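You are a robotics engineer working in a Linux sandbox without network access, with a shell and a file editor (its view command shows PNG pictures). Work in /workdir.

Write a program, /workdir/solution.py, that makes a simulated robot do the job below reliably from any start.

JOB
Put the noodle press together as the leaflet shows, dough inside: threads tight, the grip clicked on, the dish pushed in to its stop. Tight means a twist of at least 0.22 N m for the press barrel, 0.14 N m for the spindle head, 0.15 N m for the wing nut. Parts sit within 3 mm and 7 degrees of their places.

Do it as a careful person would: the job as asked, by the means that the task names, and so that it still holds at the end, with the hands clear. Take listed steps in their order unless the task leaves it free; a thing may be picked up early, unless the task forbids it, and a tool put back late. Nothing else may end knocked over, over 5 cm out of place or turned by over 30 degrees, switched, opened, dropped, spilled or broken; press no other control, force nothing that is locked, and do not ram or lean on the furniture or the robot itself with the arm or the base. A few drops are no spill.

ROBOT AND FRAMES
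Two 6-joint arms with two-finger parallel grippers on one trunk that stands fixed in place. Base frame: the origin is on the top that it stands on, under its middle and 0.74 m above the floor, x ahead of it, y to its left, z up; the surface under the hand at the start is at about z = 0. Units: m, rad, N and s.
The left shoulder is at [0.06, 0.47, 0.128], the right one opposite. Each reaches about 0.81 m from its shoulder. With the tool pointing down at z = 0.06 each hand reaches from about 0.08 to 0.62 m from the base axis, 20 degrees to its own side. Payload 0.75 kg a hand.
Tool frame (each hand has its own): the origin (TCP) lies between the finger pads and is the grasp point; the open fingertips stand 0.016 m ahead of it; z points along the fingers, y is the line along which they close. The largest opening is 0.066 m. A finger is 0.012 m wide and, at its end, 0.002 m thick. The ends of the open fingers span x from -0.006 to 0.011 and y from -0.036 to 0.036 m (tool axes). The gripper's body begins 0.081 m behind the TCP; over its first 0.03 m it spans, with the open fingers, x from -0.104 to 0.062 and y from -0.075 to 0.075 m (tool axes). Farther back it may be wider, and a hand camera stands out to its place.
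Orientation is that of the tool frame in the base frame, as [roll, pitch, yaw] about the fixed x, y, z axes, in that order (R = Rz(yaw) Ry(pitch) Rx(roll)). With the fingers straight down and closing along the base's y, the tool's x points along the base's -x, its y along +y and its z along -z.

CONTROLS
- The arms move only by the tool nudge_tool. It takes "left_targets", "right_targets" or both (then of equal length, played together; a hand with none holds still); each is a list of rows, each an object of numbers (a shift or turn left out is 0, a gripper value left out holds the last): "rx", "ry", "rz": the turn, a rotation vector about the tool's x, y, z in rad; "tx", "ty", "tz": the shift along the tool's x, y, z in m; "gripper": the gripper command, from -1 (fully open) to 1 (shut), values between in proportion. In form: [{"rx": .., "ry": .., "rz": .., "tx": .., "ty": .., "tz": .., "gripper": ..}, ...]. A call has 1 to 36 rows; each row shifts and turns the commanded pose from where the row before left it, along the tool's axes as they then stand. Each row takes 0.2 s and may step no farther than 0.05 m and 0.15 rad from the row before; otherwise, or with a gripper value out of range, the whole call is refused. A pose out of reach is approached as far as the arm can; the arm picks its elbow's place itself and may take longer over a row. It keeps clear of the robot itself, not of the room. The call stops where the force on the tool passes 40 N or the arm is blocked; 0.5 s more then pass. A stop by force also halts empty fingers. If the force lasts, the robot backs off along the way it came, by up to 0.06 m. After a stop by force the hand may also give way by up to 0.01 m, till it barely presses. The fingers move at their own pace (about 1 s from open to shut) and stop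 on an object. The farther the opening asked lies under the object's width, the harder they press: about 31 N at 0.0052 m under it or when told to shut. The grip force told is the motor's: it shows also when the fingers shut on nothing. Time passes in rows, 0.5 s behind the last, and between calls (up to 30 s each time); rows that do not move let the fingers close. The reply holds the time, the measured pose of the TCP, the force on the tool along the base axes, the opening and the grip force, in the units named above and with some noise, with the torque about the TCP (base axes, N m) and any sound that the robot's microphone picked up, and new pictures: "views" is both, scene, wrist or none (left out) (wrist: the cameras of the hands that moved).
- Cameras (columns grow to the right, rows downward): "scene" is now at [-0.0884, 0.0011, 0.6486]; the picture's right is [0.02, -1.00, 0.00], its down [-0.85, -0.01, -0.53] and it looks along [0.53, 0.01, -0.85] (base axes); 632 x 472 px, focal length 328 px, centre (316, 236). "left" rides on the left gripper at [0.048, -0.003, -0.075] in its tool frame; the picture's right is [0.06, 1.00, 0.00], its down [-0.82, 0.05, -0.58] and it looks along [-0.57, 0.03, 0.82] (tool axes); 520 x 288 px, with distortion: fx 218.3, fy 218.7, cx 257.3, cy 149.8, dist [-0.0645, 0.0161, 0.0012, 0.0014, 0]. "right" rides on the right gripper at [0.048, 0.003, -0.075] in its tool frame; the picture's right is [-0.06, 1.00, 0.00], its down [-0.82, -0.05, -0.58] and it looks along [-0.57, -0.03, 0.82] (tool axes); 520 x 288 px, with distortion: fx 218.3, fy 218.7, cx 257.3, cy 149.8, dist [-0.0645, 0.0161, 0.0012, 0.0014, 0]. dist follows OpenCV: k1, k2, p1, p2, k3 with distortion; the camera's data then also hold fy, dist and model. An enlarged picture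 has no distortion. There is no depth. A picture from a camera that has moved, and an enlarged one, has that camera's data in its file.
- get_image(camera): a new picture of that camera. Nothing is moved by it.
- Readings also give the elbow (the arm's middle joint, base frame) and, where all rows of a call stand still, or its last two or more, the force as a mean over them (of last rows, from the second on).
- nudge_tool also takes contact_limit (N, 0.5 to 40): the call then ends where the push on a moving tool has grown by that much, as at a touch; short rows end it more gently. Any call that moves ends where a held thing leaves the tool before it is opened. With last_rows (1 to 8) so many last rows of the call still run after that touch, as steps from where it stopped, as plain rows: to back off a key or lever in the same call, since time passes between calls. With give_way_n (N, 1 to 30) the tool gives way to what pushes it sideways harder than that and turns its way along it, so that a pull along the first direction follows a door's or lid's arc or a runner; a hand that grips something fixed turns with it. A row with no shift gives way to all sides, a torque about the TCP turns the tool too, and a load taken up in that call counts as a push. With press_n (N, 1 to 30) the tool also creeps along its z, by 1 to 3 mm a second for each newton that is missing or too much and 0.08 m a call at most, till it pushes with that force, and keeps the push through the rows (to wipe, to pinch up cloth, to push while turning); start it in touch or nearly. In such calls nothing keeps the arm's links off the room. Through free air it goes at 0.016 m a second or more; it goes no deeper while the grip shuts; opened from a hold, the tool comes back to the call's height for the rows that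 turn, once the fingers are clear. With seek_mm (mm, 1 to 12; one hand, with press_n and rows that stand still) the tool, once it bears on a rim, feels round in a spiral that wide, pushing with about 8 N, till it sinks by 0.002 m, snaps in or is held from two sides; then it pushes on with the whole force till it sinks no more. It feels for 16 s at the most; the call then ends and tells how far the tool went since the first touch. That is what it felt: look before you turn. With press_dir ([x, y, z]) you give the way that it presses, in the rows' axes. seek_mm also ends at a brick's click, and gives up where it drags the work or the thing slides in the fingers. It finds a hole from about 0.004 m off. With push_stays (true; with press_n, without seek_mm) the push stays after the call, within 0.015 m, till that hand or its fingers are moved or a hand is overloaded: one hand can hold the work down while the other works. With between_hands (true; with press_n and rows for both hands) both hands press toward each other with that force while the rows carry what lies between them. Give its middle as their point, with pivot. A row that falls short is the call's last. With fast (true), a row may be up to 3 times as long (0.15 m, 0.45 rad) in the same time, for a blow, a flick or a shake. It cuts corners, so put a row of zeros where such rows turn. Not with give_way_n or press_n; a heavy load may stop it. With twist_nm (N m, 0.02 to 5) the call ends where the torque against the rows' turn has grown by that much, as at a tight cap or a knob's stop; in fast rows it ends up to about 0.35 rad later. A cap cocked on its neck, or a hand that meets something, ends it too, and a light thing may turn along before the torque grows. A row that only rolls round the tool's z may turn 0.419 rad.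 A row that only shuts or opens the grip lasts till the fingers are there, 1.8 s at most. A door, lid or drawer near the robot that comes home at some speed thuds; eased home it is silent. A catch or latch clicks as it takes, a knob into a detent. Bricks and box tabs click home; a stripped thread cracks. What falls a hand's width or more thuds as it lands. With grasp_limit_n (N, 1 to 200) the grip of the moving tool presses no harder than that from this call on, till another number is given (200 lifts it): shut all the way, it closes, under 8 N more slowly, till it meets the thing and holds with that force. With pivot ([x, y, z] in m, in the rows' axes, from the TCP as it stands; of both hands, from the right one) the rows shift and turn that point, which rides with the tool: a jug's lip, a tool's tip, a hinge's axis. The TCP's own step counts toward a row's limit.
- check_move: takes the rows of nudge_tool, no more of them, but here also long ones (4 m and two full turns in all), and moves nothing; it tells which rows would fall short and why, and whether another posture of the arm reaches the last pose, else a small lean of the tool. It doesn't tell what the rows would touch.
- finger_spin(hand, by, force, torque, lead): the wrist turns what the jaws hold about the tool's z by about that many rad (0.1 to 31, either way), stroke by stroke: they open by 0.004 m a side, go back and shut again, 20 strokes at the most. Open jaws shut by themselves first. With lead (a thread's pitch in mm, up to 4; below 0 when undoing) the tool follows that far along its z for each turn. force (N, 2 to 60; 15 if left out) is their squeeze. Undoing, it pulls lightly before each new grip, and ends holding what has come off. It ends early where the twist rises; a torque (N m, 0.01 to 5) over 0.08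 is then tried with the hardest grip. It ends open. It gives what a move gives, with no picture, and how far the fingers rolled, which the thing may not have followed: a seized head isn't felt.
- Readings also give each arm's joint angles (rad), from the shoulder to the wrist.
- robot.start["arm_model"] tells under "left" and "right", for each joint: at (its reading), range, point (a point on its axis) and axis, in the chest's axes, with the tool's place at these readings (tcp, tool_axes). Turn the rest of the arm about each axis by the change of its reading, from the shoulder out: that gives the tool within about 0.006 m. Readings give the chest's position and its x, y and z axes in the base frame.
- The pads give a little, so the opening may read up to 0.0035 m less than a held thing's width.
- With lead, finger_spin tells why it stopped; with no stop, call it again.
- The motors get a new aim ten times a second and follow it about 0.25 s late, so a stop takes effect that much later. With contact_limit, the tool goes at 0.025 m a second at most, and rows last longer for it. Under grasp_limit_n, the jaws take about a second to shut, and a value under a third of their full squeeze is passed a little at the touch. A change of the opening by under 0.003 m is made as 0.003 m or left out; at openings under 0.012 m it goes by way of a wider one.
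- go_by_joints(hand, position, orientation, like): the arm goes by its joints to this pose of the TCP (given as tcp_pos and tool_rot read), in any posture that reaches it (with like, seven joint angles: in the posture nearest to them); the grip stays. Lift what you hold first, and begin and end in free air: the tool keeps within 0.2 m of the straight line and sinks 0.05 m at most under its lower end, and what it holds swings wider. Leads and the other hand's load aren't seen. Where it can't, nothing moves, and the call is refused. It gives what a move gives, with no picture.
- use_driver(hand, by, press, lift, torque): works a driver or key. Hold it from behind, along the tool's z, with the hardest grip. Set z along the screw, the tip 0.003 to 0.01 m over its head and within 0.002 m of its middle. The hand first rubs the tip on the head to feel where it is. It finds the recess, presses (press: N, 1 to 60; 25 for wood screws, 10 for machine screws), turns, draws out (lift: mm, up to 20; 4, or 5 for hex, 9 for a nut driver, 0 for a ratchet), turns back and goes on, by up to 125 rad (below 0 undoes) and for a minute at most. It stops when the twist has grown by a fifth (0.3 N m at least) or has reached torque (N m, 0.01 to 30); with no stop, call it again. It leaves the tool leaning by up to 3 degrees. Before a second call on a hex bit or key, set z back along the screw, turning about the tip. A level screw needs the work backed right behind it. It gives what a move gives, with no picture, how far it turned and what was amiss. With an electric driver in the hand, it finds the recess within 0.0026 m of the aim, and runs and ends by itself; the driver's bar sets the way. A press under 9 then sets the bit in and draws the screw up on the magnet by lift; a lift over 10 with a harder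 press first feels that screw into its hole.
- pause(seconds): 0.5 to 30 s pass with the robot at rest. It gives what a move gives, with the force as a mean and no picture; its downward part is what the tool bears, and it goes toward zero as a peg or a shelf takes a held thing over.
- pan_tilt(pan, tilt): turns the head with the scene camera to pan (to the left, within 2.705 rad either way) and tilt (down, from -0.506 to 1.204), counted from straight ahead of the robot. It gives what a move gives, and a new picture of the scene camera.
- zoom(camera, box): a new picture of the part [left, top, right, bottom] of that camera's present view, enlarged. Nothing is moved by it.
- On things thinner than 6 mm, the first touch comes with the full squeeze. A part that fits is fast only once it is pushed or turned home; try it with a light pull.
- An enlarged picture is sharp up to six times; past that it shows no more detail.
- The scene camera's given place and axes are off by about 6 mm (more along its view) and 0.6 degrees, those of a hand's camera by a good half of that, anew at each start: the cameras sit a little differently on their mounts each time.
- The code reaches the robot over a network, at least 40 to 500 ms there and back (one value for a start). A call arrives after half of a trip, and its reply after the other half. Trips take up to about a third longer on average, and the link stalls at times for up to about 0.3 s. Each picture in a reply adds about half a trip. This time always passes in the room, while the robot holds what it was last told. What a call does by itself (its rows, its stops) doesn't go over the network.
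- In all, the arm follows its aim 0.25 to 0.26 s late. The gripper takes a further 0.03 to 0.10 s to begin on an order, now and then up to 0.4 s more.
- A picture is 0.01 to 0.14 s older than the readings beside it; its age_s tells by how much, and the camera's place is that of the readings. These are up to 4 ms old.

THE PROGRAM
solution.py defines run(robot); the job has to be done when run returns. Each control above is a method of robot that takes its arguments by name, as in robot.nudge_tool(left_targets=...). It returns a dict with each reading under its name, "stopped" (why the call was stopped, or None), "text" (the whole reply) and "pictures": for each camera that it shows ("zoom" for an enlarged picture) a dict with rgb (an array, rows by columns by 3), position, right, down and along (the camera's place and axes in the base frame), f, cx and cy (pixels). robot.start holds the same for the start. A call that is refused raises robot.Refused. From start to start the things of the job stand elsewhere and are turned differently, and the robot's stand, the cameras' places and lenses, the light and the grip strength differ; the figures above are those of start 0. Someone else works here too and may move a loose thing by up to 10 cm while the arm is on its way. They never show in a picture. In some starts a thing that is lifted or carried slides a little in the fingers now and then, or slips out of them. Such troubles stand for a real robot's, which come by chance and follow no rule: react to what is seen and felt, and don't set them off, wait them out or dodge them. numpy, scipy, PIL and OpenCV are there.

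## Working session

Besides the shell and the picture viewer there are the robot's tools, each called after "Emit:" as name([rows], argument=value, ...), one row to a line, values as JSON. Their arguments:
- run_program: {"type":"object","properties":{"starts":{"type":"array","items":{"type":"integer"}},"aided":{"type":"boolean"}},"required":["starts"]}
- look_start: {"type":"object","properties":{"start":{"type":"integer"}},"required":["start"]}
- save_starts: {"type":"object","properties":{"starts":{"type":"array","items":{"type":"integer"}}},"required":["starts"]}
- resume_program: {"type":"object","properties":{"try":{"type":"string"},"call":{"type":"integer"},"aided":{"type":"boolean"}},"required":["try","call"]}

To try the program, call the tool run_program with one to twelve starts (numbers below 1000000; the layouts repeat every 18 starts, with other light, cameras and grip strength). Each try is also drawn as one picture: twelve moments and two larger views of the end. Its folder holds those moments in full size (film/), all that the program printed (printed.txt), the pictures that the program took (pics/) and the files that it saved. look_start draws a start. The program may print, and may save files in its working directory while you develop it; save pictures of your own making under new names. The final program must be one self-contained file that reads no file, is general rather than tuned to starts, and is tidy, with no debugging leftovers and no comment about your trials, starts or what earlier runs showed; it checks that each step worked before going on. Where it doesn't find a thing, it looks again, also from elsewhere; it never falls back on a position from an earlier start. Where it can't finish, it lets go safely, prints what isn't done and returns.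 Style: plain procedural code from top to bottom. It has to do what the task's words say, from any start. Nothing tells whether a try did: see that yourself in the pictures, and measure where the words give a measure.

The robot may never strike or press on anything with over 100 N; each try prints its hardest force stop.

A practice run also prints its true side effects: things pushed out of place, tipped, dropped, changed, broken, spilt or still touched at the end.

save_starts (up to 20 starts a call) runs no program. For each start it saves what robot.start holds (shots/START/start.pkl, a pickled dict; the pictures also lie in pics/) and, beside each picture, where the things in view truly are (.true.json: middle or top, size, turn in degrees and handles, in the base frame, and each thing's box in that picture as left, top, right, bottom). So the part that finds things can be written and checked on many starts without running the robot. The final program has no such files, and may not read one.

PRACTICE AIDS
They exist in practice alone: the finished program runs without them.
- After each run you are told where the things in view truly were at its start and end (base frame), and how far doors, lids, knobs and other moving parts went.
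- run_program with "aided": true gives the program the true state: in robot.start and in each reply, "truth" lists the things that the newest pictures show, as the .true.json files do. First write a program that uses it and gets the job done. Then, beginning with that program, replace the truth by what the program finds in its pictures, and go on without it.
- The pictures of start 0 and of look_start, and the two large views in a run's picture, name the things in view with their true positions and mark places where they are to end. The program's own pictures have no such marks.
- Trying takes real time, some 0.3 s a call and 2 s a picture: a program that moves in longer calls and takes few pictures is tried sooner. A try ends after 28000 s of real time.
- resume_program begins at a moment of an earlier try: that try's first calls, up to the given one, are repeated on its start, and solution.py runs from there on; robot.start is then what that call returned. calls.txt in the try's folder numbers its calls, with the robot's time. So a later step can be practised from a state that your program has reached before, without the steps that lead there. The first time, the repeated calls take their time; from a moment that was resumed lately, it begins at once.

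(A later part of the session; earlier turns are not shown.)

```bash
cd /workdir; cat src/c_arm.py src/d_fit.py
```

```text
# ---------------------------------------------------------------- the arms' geometry

SIDE = {"left": 1, "right": -1}
DOWN = about_y(np.pi)
UPPER_ARM, CRANKED, FOREARM, HAND = 0.3059, 0.1974, 0.3, 0.2
JOINT_RANGE = np.array([[-3.05, 3.05], [-1.81, 1.22], [0.03, 3.1], [-3.05, 3.05], [-1.83, 2.19], [-3.05, 3.05]])


def shoulder(hand):
    return np.array([0.06, 0.47 * SIDE[hand], 0.128])


def links_of(hand, joints):
    """The frames of the six joints, each turning about its z, and of the tool."""
    way, flat = -SIDE[hand], about_x(-np.pi / 2)
    waist = shift(*shoulder(hand)) @ about_z(way * joints[0])
    upper = waist @ about_y(joints[1] + CRANKED)
    elbow = upper @ shift(z=UPPER_ARM) @ about_y(joints[2] - CRANKED)
    forearm = elbow @ shift(z=FOREARM) @ about_z(way * joints[3])
    wrist = forearm @ about_y(joints[4])
    spin = wrist @ about_z(way * joints[5])
    flip = DOWN if way < 0 else np.eye(4)
    return [waist @ flip, upper @ flat, elbow @ flat, forearm @ flip, wrist @ flat, spin @ flip, spin @ shift(z=HAND)]


def forward(hand, joints):
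    return links_of(hand, joints)[-1]


def backward(hand, tool):
    """Joint angles for a tool pose, with the wrist bent down; None where it is too far."""
    way = -SIDE[hand]
    x, y, z = tool[:3, 3] - HAND * tool[:3, 2] - shoulder(hand)
    span = np.sqrt(x * x + y * y + z * z)
    if not 0.05 < span < UPPER_ARM + FOREARM:
        return None
    inner = np.arccos((UPPER_ARM ** 2 + span ** 2 - FOREARM ** 2) / (2 * UPPER_ARM * span))
    elbow = np.arccos((span ** 2 - UPPER_ARM ** 2 - FOREARM ** 2) / (2 * UPPER_ARM * FOREARM))
    heading, lift = np.arctan2(y, x), np.arctan2(np.hypot(x, y), z) - inner
    m = (about_z(heading) @ about_y(lift + elbow))[:3, :3].T @ tool[:3, :3]
    return np.array([way * heading, lift - CRANKED, elbow + CRANKED, way * np.arctan2(m[1, 2], m[0, 2]),
                     np.arccos(np.clip(m[2, 2], -1, 1)), way * np.arctan2(m[2, 1], -m[2, 0])])


# ---------------------------------------------------------------- fitting models to pictures

def make_view(picture):
    axes = np.c_[picture["right"], picture["down"], picture["along"]]
    frame = pose(Rotation.from_matrix(axes).as_matrix(), picture["position"])
    tones = cv2.GaussianBlur(np.sqrt(picture["rgb"].astype(np.float32) + 6), (0, 0), 0.8)
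    tones = np.dstack([tones.mean(2), tones[..., 0] - tones[..., 1], tones[..., 2] - tones[..., 1]])
    return {"pose": frame, "f": picture["f"], "centre": np.array([picture["cx"], picture["cy"]]) - 0.5,
            "rgb": picture["rgb"], "tones": tones, "size": np.array(tones.shape[1::-1]), "responses": {}}


def project(view, points):
    local = carry(inverse(view["pose"]), points)
    return view["centre"] + view["f"] * local[..., :2] / np.maximum(local[..., 2:], 1e-3)


def on_plane(view, pixels, z):
    pixels = np.asarray(pixels, float)
    rays = np.concatenate([(pixels - view["centre"]) / view["f"], np.ones_like(pixels[..., :1])], -1)
    rays = rays @ view["pose"][:3, :3].T
    return view["pose"][:3, 3] + rays * (z - view["pose"][2, 3]) / np.minimum(rays[..., 2:], -1e-3)


def middle_of(body):
    return carry(body["pose"], body["model"]["middle"])


def hidden(eye, points, body, own=None):
    """Which points the body hides from the eye; own tells the hull that each point lies on."""
    back = inverse(body["pose"])
    eye, points = carry(back, eye), carry(back, points)
    rays = points - eye
    lengths = np.linalg.norm(rays, axis=1)
    out = np.zeros(len(points), bool)

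    def passing(ball):
        reach = np.clip(rays @ (ball["middle"] - eye) / lengths ** 2, 0, 1)
        return np.linalg.norm(eye + rays * reach[:, None] - ball["middle"], axis=1) < ball["radius"]

    if not passing(body["model"]).any():
        return out
    for index, hull in enumerate(body["model"]["hulls"]):
        near = np.flatnonzero(passing(hull) & ~out & (own != index))
        if len(near):
            normals, offsets = hull["planes"][:, :3], hull["planes"][:, 3] + body.get("skin", 0.15 * MM)
            rate = rays[near] @ normals.T
            cross = -(normals @ eye + offsets) / np.where(np.abs(rate) < 1e-12, 1e-12, rate)
            enter = np.where(rate < 0, cross, 0).max(1)
            leave = np.where(rate >= 0, cross, 1).min(1)
            out[near] = enter < np.minimum(leave, 1)
    return out


def outline(view, body, others=(), spacing=5.0):
    """Points on the body's visible edges, with their pixels and the edges' normals in the picture."""
    edges = body["model"]["edges"]
    eye = carry(inverse(body["pose"]), view["pose"][:3, 3])
    sight = eye - edges[:, :3]
    first, second = (sight * edges[:, 6:9]).sum(1) > 0, (sight * edges[:, 9:12]).sum(1) > 0
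    edges = edges[(first != second) | (first & (edges[:, 12] > 0))]
    start, run = edges[:, :3], edges[:, 3:6] - edges[:, :3]
    sight = start + run / 2 - eye
    lengths = view["f"] * np.linalg.norm(np.cross(run, sight), axis=1) / (sight ** 2).sum(1)
    ends = np.cumsum(np.minimum(lengths, 2000))
    along = np.arange(spacing / 2, ends[-1:].sum(), spacing)
    index = np.searchsorted(ends, along)
    share = 1 - (ends[index] - along) / np.minimum(lengths[index], 2000)
    points = carry(body["pose"], start[index] + run[index] * share[:, None])
    pixels = project(view, points)
    keep = np.flatnonzero(((pixels > 3) & (pixels < view["size"] - 4)).all(1))
    keep = keep[~hidden(view["pose"][:3, 3], points[keep], body, edges[index[keep], 13])]
    for other in others:
        if other is not body and len(keep):
            keep = keep[~hidden(view["pose"][:3, 3], points[keep], other)]
    points, pixels, index = points[keep], pixels[keep], index[keep]
    tangents = unit(project(view, points + 1e-4 * unit(run[index]) @ body["pose"][:3, :3].T) - pixels)
    return points, pixels, tangents[:, ::-1] * [1, -1]


def edges_across(view, pixels, normals, reach):
    """The strongest few edges on each normal: their offsets in pixels and strengths from 0 to 1."""
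    steps = np.arange(-reach - 4, reach + 5, dtype=np.float32)
    lines = pixels[:, None] + steps[None, :, None] * normals[:, None]
    tangents = (normals[:, ::-1] * [1, -1])[:, None]
    profile = sum(cv2.remap(view["tones"], (lines + side * tangents).astype(np.float32), None, cv2.INTER_LINEAR,
                            borderMode=cv2.BORDER_REPLICATE) for side in (-2, 0, 2)) / 3
    slope = np.linalg.norm(profile[:, 2:] - profile[:, :-2], axis=2)
    left, mid, right = slope[:, 2:-4], slope[:, 3:-3], slope[:, 4:-2]
    sharp = mid - 0.7 * np.minimum(slope[:, :-6], slope[:, 6:])
    strength = np.where((mid >= left) & (mid > right), sharp ** 2 / (sharp ** 2 + 0.35 ** 2), 0)
    offsets = steps[4:-4] + (left - right) / np.minimum(2 * (left - 2 * mid + right), -1e-6)
    best = np.argsort(-strength, axis=1)[:, :4]
    return np.take_along_axis(offsets, best, 1), np.take_along_axis(strength, best, 1)


def agreement(view, body, others=()):
    """The share of the body's visible edges that the picture shows, and their length in pixels."""
    _, pixels, normals = outline(view, body, others, 4.0)
    if len(pixels) < 6:
        return 0.0, 0.0
    offsets, strengths = edges_across(view, pixels, normals, 3)
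    return float((strengths * np.exp(-0.5 * (offsets / 1.2) ** 2)).max(1).mean()), len(pixels) * 4.0


def displaced(bodies, twists):
    """Copies of the bodies, each shifted and turned about its middle by its six numbers (base axes)."""
    return [{**body, "pose": shift(*middle_of(body)) @ nudged(twist) @ shift(*-middle_of(body)) @ body["pose"]}
            for body, twist in zip(bodies, twists.reshape(-1, 6))]


def edge_points(view, bodies, others, spacing):
    """The bodies' edge pixels, their normals, and how the pixels move with the bodies' twists."""
    pixels, normals, motions = [], [], []
    for index, body in enumerate(bodies):
        points, where, across = outline(view, body, [*bodies, *others], spacing)
        local = carry(inverse(view["pose"]), points)
        slopes = view["pose"][:3, :2].T - (local[:, :2] / local[:, 2:])[..., None] * view["pose"][:3, 2]
        slopes = slopes * view["f"] / local[:, 2, None, None]
        motion = np.zeros((len(points), 2, 6 * len(bodies)))
        motion[..., 6 * index:6 * index + 6] = np.dstack([slopes, np.cross((points - middle_of(body))[:, None], slopes)])
        pixels.append(where), normals.append(across), motions.append(motion)
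    return np.vstack(pixels), np.vstack(normals), np.vstack(motions)


def responses(view, cell):
    """For eight directions, how well an edge of that direction suits each cell of the picture."""
    if cell not in view["responses"]:
        tones = cv2.resize(view["tones"], None, fx=1 / cell, fy=1 / cell, interpolation=cv2.INTER_AREA)
        dx, dy = cv2.Sobel(tones, -1, 1, 0) / 4, cv2.Sobel(tones, -1, 0, 1) / 4
        xx, xy, yy = (dx * dx).sum(2), (dx * dy).sum(2), (dy * dy).sum(2)
        maps = [np.maximum((xx - yy) * np.cos(a) + 2 * xy * np.sin(a), 0) ** 2 / (xx + yy + 1e-6) / (xx + yy + 0.25)
                for a in np.arange(8) * np.pi / 4]
        maps = np.array([cv2.GaussianBlur(cv2.dilate(m.astype(np.float32), np.ones((3, 3))), (0, 0), 0.9) for m in maps])
        view["responses"][cell] = np.pad(maps - 0.5 * maps.mean(0), ((0, 0), (1, 1), (1, 1)))
    return view["responses"][cell]


def guesses(view, bodies, prior, others=(), count=2400):
    """Twists drawn from the prior that lay the bodies' edges best on the picture's: (score, twists), best first."""
    pixels, normals, motions = edge_points(view, bodies, others, 6.0)
    keep = RANDOM.permutation(len(pixels))[:140]
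    root = np.linalg.cholesky(prior)
    pixels, normals, modes = pixels[keep], normals[keep], motions[keep] @ root
    sway = np.sqrt((modes ** 2).sum() / max(2 * len(keep), 1))
    if sway < 2.5:
        return [(0.0, np.zeros(len(prior)))]
    cell = 1 if sway < 7 else 2 if sway < 25 else 3
    maps = responses(view, cell)
    directions = np.round(np.arctan2(normals[:, 1], normals[:, 0]) / np.pi * 8).astype(int) % 8
    draws = np.vstack([np.zeros(len(prior)), 1.2 * RANDOM.standard_normal((count, len(prior)))])
    for scatter in (0.3, 0.15, 0):
        moved = (modes.reshape(-1, len(prior)) @ draws.T).reshape(len(pixels), 2, -1)
        cells = ((pixels[..., None] + moved + 0.5) / cell + 1).astype(int)
        scores = maps[directions[:, None], cells[:, 1].clip(0, maps.shape[1] - 1),
                      cells[:, 0].clip(0, maps.shape[2] - 1)].mean(0)
        best = []
        for index in np.argsort(-scores)[:60]:
            if len(best) < 4 and all(np.abs(moved[..., index] - moved[..., k]).mean() > 2 * cell for k in best):
                best.append(index)
        if scatter:
            around = np.repeat(draws[best], count // 8, 0)
            draws = np.vstack([draws[best], around + scatter * RANDOM.standard_normal(around.shape)])
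    return [(float(scores[index]), root @ draws[index]) for index in best]


def fit(view, bodies, prior, twists, others=(), reaches=(8, 5, 3)):
    """From a guess on, finds the twists that lay the bodies' edges on the picture's, and their covariance."""
    root = np.linalg.cholesky(prior)
    moved, system = np.linalg.solve(root, twists), np.eye(len(prior))
    for reach in reaches:
        pixels, normals, motions = edge_points(view, displaced(bodies, root @ moved), others, 5.0)
        if len(pixels) < 6:
            break
        rows, step = (normals[..., None] * motions).sum(1) @ root, np.zeros(len(prior))
        offsets, strengths = edges_across(view, pixels, normals, reach)
        for width in np.geomspace(0.6 * reach, max(0.2 * reach, 0.7), 6):
            weights = strengths * np.exp(-0.5 * ((offsets - (rows @ step)[:, None]) / width) ** 2)
            total = weights.sum(1) + 1e-9
            trust = total / (total + 0.3) / (width ** 2 + 1.5)
            system = (rows.T * trust) @ rows + np.eye(len(prior))
            step = np.linalg.solve(system, rows.T @ (trust * (weights * offsets).sum(1) / total) - moved)
        moved = moved + step
    return root @ moved, root @ np.linalg.solve(system, root.T)
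```

```bash
cd /workdir; cat src/e_belief.py src/f_find.py
```

```text
# ---------------------------------------------------------------- what the robot believes
# One Kalman filter holds the errors of the three cameras and two arms, and the poses of all things.
# An arm's errors: joint offsets (6), base shift (3), a slack that changes with posture (6), camera mount (6).

SLOTS = {"scene": slice(0, 6), "left": slice(6, 27), "right": slice(27, 48),
         **{name: slice(48 + 6 * k, 54 + 6 * k) for k, name in enumerate(SHAPES)}}
SIZE = 48 + 6 * len(SHAPES)
errors, cov = np.zeros(SIZE), np.zeros((SIZE, SIZE))
link, arms, lenses, things = {}, {"left": {}, "right": {}}, {}, {}


def spread(shifts, turns):
    return np.r_[np.broadcast_to(shifts, 3) * MM, np.broadcast_to(turns, 3) * DEG]


def tool_of(reply, hand):
    return pose(Rotation.from_euler("xyz", reply[hand + "_tool_rot"]).as_matrix(), reply[hand + "_tcp_pos"])


def note_posture(hand, tool):
    joints = backward(hand, tool)
    joints = arms[hand]["joints"] if joints is None else joints
    change = np.linalg.norm(joints - arms[hand]["joints"])
    arms[hand]["joints"] = joints
    if change > 0.002:
        keep, slack = np.exp(-0.02 - change), np.arange(SIZE)[SLOTS[hand]][9:15]
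        errors[slack] *= keep
        cov[slack] *= keep
        cov[:, slack] *= keep
        cov[slack, slack] += (1 - keep ** 2) * spread(0.9, 0.25) ** 2


def call(control, **arguments):
    """Uses a control of the robot and takes note of the readings."""
    reply = getattr(link["robot"], control)(**arguments)
    for hand in SIDE:
        if hand + "_tcp_pos" in reply:
            note_posture(hand, tool_of(reply, hand))
            arms[hand]["width"] = reply[hand + "_width"]
    return reply


def begin(robot):
    link["robot"] = robot
    for camera, picture in robot.start["pictures"].items():
        view = make_view(picture)
        lenses[camera] = {key: view[key] for key in ("pose", "f", "centre", "size")}
    for hand in SIDE:
        tool = tool_of(robot.start, hand)
        arms[hand].update(joints=backward(hand, tool), aim=backward(hand, tool), width=robot.start[hand + "_width"],
                          mount=inverse(tool) @ lenses[hand]["pose"])
    arm = np.r_[np.array([1, 0.5, 0.6, 2.8, 2.8, 2.8]) * DEG, np.array([9, 6, 3]) * MM,
                spread(0.9, 0.25), spread([2.5, 2, 4], 0.4)]
    cov[:48, :48] = np.diag(np.r_[spread([5, 5, 8], 0.6), arm, arm] ** 2)


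def twist_slopes(frame):
    """Turns a twist in the frame's axes into one about the base's origin."""
    axes = frame[:3, :3]
    return np.block([[axes, np.cross(frame[:3, 3], axes.T).T], [np.zeros((3, 3)), axes]])


def frame_of(name):
    """The true pose of a tool or a thing, and the twist that each error adds to it."""
    if name in SIDE:
        own, slopes = errors[SLOTS[name]], np.zeros((6, SIZE))
        links = [shift(*own[6:9]) @ frame for frame in links_of(name, arms[name]["joints"] + own[:6])]
        tool = links[6] @ nudged(own[9:15])
        axes = [np.r_[np.cross(frame[:3, 3], frame[:3, 2]), frame[:3, 2]] for frame in links[:6]]
        slopes[:, SLOTS[name]] = np.c_[np.transpose(axes), np.eye(6, 3), twist_slopes(tool), np.zeros((6, 6))]
        return tool, slopes
    parent, slopes = frame_of(things[name]["on"]) if things[name]["on"] else (np.eye(4), np.zeros((6, SIZE)))
    frame = parent @ things[name]["local"]
    slopes[:, SLOTS[name]] = twist_slopes(pose(parent, carry(frame, SHAPES[name]["middle"])))
    return frame, slopes


def pose_of(name):
    return frame_of(name)[0]


def camera_of(camera):
    if camera in SIDE:
        tool, slopes = frame_of(camera)
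        frame = tool @ arms[camera]["mount"]
    else:
        frame, slopes = lenses[camera]["pose"], np.zeros((6, SIZE))
    mount = slice(SLOTS[camera].stop - 6, SLOTS[camera].stop)
    frame = frame @ nudged(errors[mount])
    slopes[:, mount] = twist_slopes(frame)
    return frame, slopes


def believe(name, frame, on, shifts, turns):
    """Takes the thing to be at this pose, riding on a hand, another thing or None, within mm and degrees."""
    things[name] = {"on": on, "local": inverse(pose_of(on)) @ frame if on else frame}
    cov[SLOTS[name]], cov[:, SLOTS[name]] = 0, 0
    doubt(name, shifts, turns)


def doubt(name, shifts, turns):
    cov[SLOTS[name], SLOTS[name]] += np.diag(spread(shifts, turns) ** 2)


def body_of(name):
    frame, slopes = frame_of(name)
    return {"name": name, "model": SHAPES[name], "pose": frame, "slopes": slopes}


def fingers_of(hand):
    tool, slopes = frame_of(hand)
    return [{"name": "finger", "model": FINGERS[side], "pose": tool @ shift(y=side * arms[hand]["width"] / 2),
             "slopes": slopes} for side in FINGERS]


def carrier_of(name):
    """The hand that carries the thing, or None."""
    on = things[name]["on"]
    return carrier_of(on) if on in things else on


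def snapshot(camera, points=None):
    """A picture enlarged to the points, or of the whole view."""
    lens = {**lenses[camera], "pose": camera_of(camera)[0]}
    middle, share = lens["size"] / 2, 1.0
    if points is not None:
        pixels = project(lens, points).clip(0, lens["size"])
        middle = (pixels.min(0) + pixels.max(0)) / 2
        share = np.clip(((np.ptp(pixels, axis=0) + 12) / lens["size"]).max(), 1 / 3.2 if camera in SIDE else 1 / 6, 1)
    half = lens["size"] * share / 2
    middle = middle.clip(half, lens["size"] - half)
    window = [int(round(value)) for value in (*(middle - half), *(middle + half))]
    view = make_view(call("zoom", camera=camera, box=window)["pictures"]["zoom"])
    if camera in SIDE:
        note_posture(camera, view["pose"] @ inverse(arms[camera]["mount"]))
    else:
        lenses[camera]["pose"] = view["pose"]
    return {**view, "camera": camera, "pose": camera_of(camera)[0]}


def occluders(view):
    return [body_of(name) for name in things] + (fingers_of(view["camera"]) if view["camera"] in SIDE else [])


def expectation(view, bodies):
    """How the bodies' twists before the camera follow the errors, and the covariance of those twists."""
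    eye, own = camera_of(view["camera"])
    slopes, noise = [], np.zeros((6 * len(bodies),) * 2)
    for k, body in enumerate(bodies):
        middle, radius = middle_of(body), body["model"]["radius"]
        slopes.append(twist_slopes(shift(*-middle)) @ (body["slopes"] - own))
        ray = middle - eye[:3, 3]
        blur = (0.3 if body["name"] == "finger" else 0.12) * MM + 0.2 * np.linalg.norm(ray) / view["f"]
        noise[6 * k:6 * k + 3, 6 * k:6 * k + 3] = blur ** 2 * (np.eye(3) + np.outer(ray, ray) / (1.5 * radius) ** 2)
        noise[6 * k + 3:6 * k + 6, 6 * k + 3:6 * k + 6] = (blur / radius) ** 2 * np.eye(3)
    slopes = np.vstack(slopes)
    return slopes, slopes @ cov @ slopes.T + noise


def learn(slopes, prior, twists, posterior):
    gain = np.linalg.solve(prior, slopes @ cov).T
    change = gain @ twists
    cov[:] -= gain @ (prior - posterior) @ gain.T
    cov[:] = (cov + cov.T) / 2
    errors[:48] += change[:48]
    for name, thing in things.items():
        thing["local"] = displaced([{"model": SHAPES[name], "pose": thing["local"]}], change[SLOTS[name]])[0]["pose"]


def observe(view, bodies):
    """Fits the bodies to the picture and learns from those that it shows; returns their agreements by name."""
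    view["pose"] = camera_of(view["camera"])[0]
    others = occluders(view)
    bodies = [body for body in bodies if len(outline(view, body, [other for other in others
                                                                   if other["name"] != body["name"]], 8.0)[0]) > 7]
    if not bodies:
        return {}
    others = [other for other in others if all(other["name"] != body["name"] for body in bodies)]
    slopes, prior = expectation(view, bodies)
    results = []
    for _, guess in guesses(view, bodies, prior, others)[:3]:
        twists, posterior = fit(view, bodies, prior, guess, others)
        moved = displaced(bodies, twists)
        shares, lengths = np.transpose([agreement(view, body, [*moved, *others]) for body in moved])
        merit = shares @ lengths / max(lengths.sum(), 1) - 0.001 * twists @ np.linalg.solve(prior, twists)
        results.append((merit, shares, twists, posterior))
        if merit > 0.72:
            break
    _, shares, twists, posterior = max(results, key=lambda result: result[0])
    shown = shares > 0.45
    if not shown.any():
        return {}
    if not shown.all():
        bodies, rows = [body for body, good in zip(bodies, shown) if good], np.repeat(shown, 6)
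        slopes, prior = slopes[rows], prior[np.ix_(rows, rows)]
        twists, posterior = fit(view, bodies, prior, twists[rows], others, (5, 3))
    learn(slopes, prior, twists, posterior)
    return {body["name"]: share for body, share in zip(bodies, shares[shown])}


def look(camera, points=None):
    """Takes a picture and learns from all that it shows; returns the agreements of the things seen."""
    view, seen = snapshot(camera, points), {}
    if camera in SIDE:
        observe(view, fingers_of(camera))
    for name in things:
        if things[name]["on"] is None:
            doubt(name, [0.1, 0.1, 0], [0, 0, 0.05])
    for carrier in (*SIDE, None):
        seen |= observe(view, [body_of(name) for name in things if carrier_of(name) == carrier and name != "leaflet"])
    return seen


def points_of(name, margin=0.0):
    points = carry(pose_of(name), SHAPES[name]["points"])
    return points + margin * unit(points - points.mean(0))


# ---------------------------------------------------------------- finding things

# Colours as log(red / green) and log(blue / green), taken relative to the table top's.
COLOURS = {"table": (0.01, 0.01), "grey": (0.17, 0.04), "beige": (0.27, -0.21), "wood": (0.39, -0.28),
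           "brass": (0.41, -0.62), "teal": (-0.47, 0.28), "blue": (-0.29, 0.45), "red": (0.85, -0.1)}
MATERIALS = [*COLOURS, "black", "odd"]
CELL = 2 * MM
GRID = np.dstack([*np.meshgrid(np.arange(0.02, 0.73, CELL), np.arange(-0.76, 0.76, CELL), indexing="ij")])
# For each thing: its main colour, its width in the map (mm) and the ways that it can rest.
LYING = about_x(np.pi / 2)
LOOKS = {
    "leaflet": ("grey", 150, [np.eye(4)]),
    "beige": ("beige", 240, [np.eye(4)]),
    "blue": ("blue", 240, [np.eye(4)]),
    "stand": ("teal", 140, [np.eye(4)]),
    "dish": ("grey", 76, [np.eye(4)]),
    "head": ("brass", 56, [np.eye(4), LYING, about_x(113 * DEG)]),
    "barrel": ("grey", 62, [np.eye(4), about_x(94 * DEG), about_x(np.pi)]),
    "dough": ("grey", 44, [np.eye(4), about_x(16 * DEG), LYING]),
    "die": ("brass", 46, [np.eye(4), about_x(14 * DEG)]),
    "crank": ("teal", 44, [about_x(roll * DEG) for roll in (0, 28, -28, 90, -90)] + [about_y(-18 * DEG) @ about_x(np.pi)]),
    "grip": ("wood", 26, [np.eye(4), about_x(87 * DEG), about_x(112 * DEG), about_x(65 * DEG), about_x(np.pi)]),
    "nut": ("brass", 24, [np.eye(4)] + [LYING @ about_z(roll * DEG) for roll in (0, 19, -19)]),
}
ROUND = ("head", "barrel", "dough", "die", "grip")
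FLAT = ("leaflet", "beige", "blue", "stand")


def logs_of(view):
    logs = np.log(cv2.GaussianBlur(view["rgb"].astype(np.float32), (0, 0), 0.8) + 4)
    return np.dstack([logs[..., 0] - logs[..., 1], logs[..., 2] - logs[..., 1], logs[..., 1]])


def palette_of(views):
    """The materials' colours and brightness in this light; the table is the greenest third of the pictures."""
    logs = np.vstack([logs_of(view)[::3, ::3].reshape(-1, 3) for view in views])
    green = -logs[:, :2].max(1)
    palette = np.c_[list(COLOURS.values()), np.zeros(len(COLOURS))] + np.median(logs[green > np.percentile(green, 65)], 0)
    nearest = np.linalg.norm(logs[:, None, :2] - palette[:, :2], axis=2).argmin(1)
    for board in map(MATERIALS.index, ("beige", "blue")):
        if (nearest == board).sum() > 200:
            palette[board] = np.median(logs[nearest == board], 0)
    return palette.astype(np.float32)


def materials_in(view):
    if "materials" not in view:
        logs, palette = logs_of(view), lenses[view["camera"]]["palette"]
        distances = np.array([np.hypot(logs[..., 0] - red, logs[..., 1] - blue) for red, blue, _ in palette])
        found, off = distances.argmin(0).astype(np.uint8), distances.min(0)
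        light = logs[..., 2] - palette[found, 2]
        table, grey, beige, blue = (found == MATERIALS.index(name) for name in ("table", "grey", "beige", "blue"))
        found[table & (off > 0.08) | blue & (off > 0.12) | beige & ((off > 0.07) | (np.abs(light) > 0.25))] = MATERIALS.index("odd")
        found[(table | grey) & (light < -0.85)] = MATERIALS.index("black")
        view["materials"] = found
    return view["materials"]


def silhouette(view, bodies, without=()):
    """Where the bodies lie in the picture, less their pieces of the given materials."""
    mask = np.zeros(view["size"][::-1], np.uint8)
    for body in bodies:
        for hull in body["model"]["hulls"]:
            if hull["material"] not in without:
                corners = project(view, carry(body["pose"], hull["points"])).clip(-5000, 5000)
                cv2.fillConvexPoly(mask, cv2.convexHull(corners.round().astype(np.int32)), 1)
    return mask


def likeness(view, name):
    """1 where the picture has the thing's colour and 0.5 on other foreground, unless a known thing is there."""
    view["pose"] = camera_of(view["camera"])[0]
    worth = [1 if material == LOOKS[name][0] else 0 if material in ("table", "beige", "blue", "black") or name in FLAT
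             else 0.5 for material in MATERIALS]
    known = silhouette(view, [body_of(other) for other in things if other != name], ("beige", "blue"))
    return np.float32(worth)[materials_in(view)] * (cv2.dilate(known, np.ones((7, 7))) == 0)


def from_above(views, masks, height):
    """The pictures' masks drawn into one map of the plane at this height."""
    points = np.dstack([GRID, np.full(GRID.shape[:2], height)])
    return np.max([cv2.remap(mask.astype(np.float32), project(view, points).astype(np.float32), None, cv2.INTER_LINEAR)
                   for view, mask in zip(views, masks)], 0)


def likely_spots(views, name):
    """The places on the table that look most like the thing, best first."""
    height = 0 if name in FLAT else 15 * MM
    mask = from_above(views, [likeness(view, name) for view in views], height) * link["table"]
    if name == "leaflet":
        strips = cv2.blur(mask, (210, 12), borderType=cv2.BORDER_CONSTANT)
        row = np.argmax(strips.max(1) > 0.5)
        return [np.r_[GRID[row, np.argmax(strips[min(row + 6, len(mask) - 1)])] + [SHAPES[name]["middle"][0], 0], 0]]
    size, spots = round(LOOKS[name][1] * MM / CELL), []
    density = cv2.blur(cv2.blur(mask, (size, size)), (size // 2, size // 2))
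    while len(spots) < 4 and density.max() > 0.1:
        row, column = np.unravel_index(density.argmax(), density.shape)
        spots.append(np.r_[GRID[row, column], height])
        cv2.circle(density, (int(column), int(row)), size, 0, -1)
    return spots


def floor_under(points):
    """The height of the table, a board, its bars or the stand's plate under each point."""
    heights = np.zeros(len(points))
    for name, count in (("beige", 1), ("blue", 3), ("stand", 1)):
        if name in things and not carrier_of(name):
            local = carry(inverse(pose_of(name)), points)[:, :2]
            for hull in SHAPES[name]["hulls"][:count]:
                low, high = hull["points"].min(0), hull["points"].max(0)
                heights = np.maximum(heights, ((local > low[:2]) & (local < high[:2])).all(1) * high[2])
    return heights


def resting(name, frame):
    """The pose lowered or raised till the thing rests on what lies under it."""
    if name in FLAT:
        return shift(*frame[:2, 3]) @ about_z(yaw_of(frame))
    points = carry(frame, SHAPES[name]["points"])
    return shift(z=(floor_under(points) - points[:, 2]).max()) @ frame


def colour_match(view, body):
    """How well the thing's colour fills the body's silhouette and ends at its outline."""
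    like, inside = likeness(view, body["name"]), silhouette(view, [body])
    around = cv2.dilate(inside, np.ones((25, 25))) > inside
    return like[inside > 0].sum() / max(inside.sum(), 1) - like[around].sum() / max(around.sum(), 1)


def rest_spread(name, frame):
    """How closely a resting pose is known (mm, degrees): loosely where the thing may lean on an edge."""
    if name in FLAT:
        return [6, 6, 0.3], [0.15, 0.15, 6]
    points = carry(frame, SHAPES[name]["points"])
    points = np.vstack([points.mean(0) + (points - points.mean(0)) * share for share in (0.4, 0.7, 1.1)])
    return ([4, 4, 3], [7, 7, 8]) if np.ptp(floor_under(points)) > MM else ([4, 4, 0.7], [1.5, 1.5, 8])


def best_rest(view, name, spot):
    """The resting pose near the spot that suits the picture best, and its merit."""
    shape, others = SHAPES[name], [body for body in occluders(view) if body["name"] not in (name, "beige", "blue")]
    core = np.average([hull["middle"] for hull in shape["hulls"]], 0, [hull["radius"] ** 3 for hull in shape["hulls"]])
    wander = np.diag(spread([np.clip(shape["radius"] / MM / 5, 5, 14)] * 2 + [0.1], [0.1, 0.1, 3]) ** 2)
    found = []
    for rest in LOOKS[name][2]:
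        tried, odds = [], -0.2 * (rest[2, 2] < -0.9 or name == "dough" and rest[2, 2] < 0.5)
        headings = np.arange(0, 180 if name in ("beige", "dish") else 360, 6 if name in FLAT else 10)
        if name == "leaflet":
            headings = np.arange(-21, 22, 3)
        if name in ROUND and abs(rest[2, 2]) > 0.99:
            headings = [0]
        for heading in headings:
            frame = resting(name, shift(*spot) @ about_z(heading * DEG) @ rest @ shift(*-core))
            if name != "leaflet":
                now = carry(frame, core)
                frame = resting(name, shift(*on_plane(view, project(view, spot), now[2]) - now) @ frame)
            body = {"name": name, "model": shape, "pose": frame}
            score, twist = guesses(view, [body], wander, count=560)[0]
            tried.append((score, odds, displaced([body], twist)[0]))
        found += sorted(tried, key=lambda item: -item[0])[:4]
    results = []
    for _, odds, body in found:
        body.update(pose=resting(name, body["pose"]), slopes=0)
        prior = expectation(view, [body])[1] + np.diag(spread(*rest_spread(name, body["pose"])) ** 2)
        body = displaced([body], fit(view, [body], prior, np.zeros(6), others, (10, 8, 5, 3))[0])[0]
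        results.append((agreement(view, body, others)[0] + 0.5 * colour_match(view, body) + odds, body["pose"]))
    return max(results, key=lambda result: result[0])


def find(views, name):
    """Searches the views for the thing, enlarges the likely spots and takes the best fit into the belief."""
    things.pop(name, None)
    results = []
    for spot in likely_spots(views, name):
        reach = SHAPES[name]["radius"] + 20 * MM
        view = snapshot(views[0]["camera"], spot + reach * np.vstack([np.eye(3), -np.eye(3)]))
        results.append((*best_rest(view, name, spot), view))
        if results[-1][0] > 0.92:
            break
    merit, frame, view = max(results, key=lambda result: result[0], default=(0, None, None))
    if merit < 0.8:
        return False
    believe(name, resting(name, frame) if name in FLAT else frame, None, *rest_spread(name, frame))
    return name == "leaflet" or name in observe(view, [body_of(name)])


def survey():
    """Pictures of the two halves of the table; the first ones also tell where the table and the napkin are."""
    views = [snapshot("scene", [[0.1, 0.02 * -side, 0], [0.7, 0.02 * -side, 0], [0.3, 0.62 * side, 0]]) for side in (1, -1)]
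    if "table" not in link:
        lenses["scene"]["palette"] = palette_of(views)
        top, red = [np.uint8(from_above(views, [materials_in(view) == MATERIALS.index(material) for view in views],
                                        15 * MM) > 0.5) for material in ("table", "red")]
        top = cv2.fillConvexPoly(0 * top, cv2.convexHull(cv2.findNonZero(cv2.erode(top, np.ones((9, 9))))), 1)
        _, patches, sizes, _ = cv2.connectedComponentsWithStats(cv2.dilate(red, np.ones((13, 13))))
        cloth = (patches > 0) & (sizes[patches, cv2.CC_STAT_AREA] > 2000)
        link["table"] = top * ~cloth * (np.linalg.norm(GRID, axis=2) > 0.08)
        folds = GRID[::4, ::4][cv2.erode(np.uint8(cloth), np.ones((17, 17)))[::4, ::4] > 0]
        link["cloth"] = np.c_[folds, np.full(len(folds), 0.025)]
    return views
```

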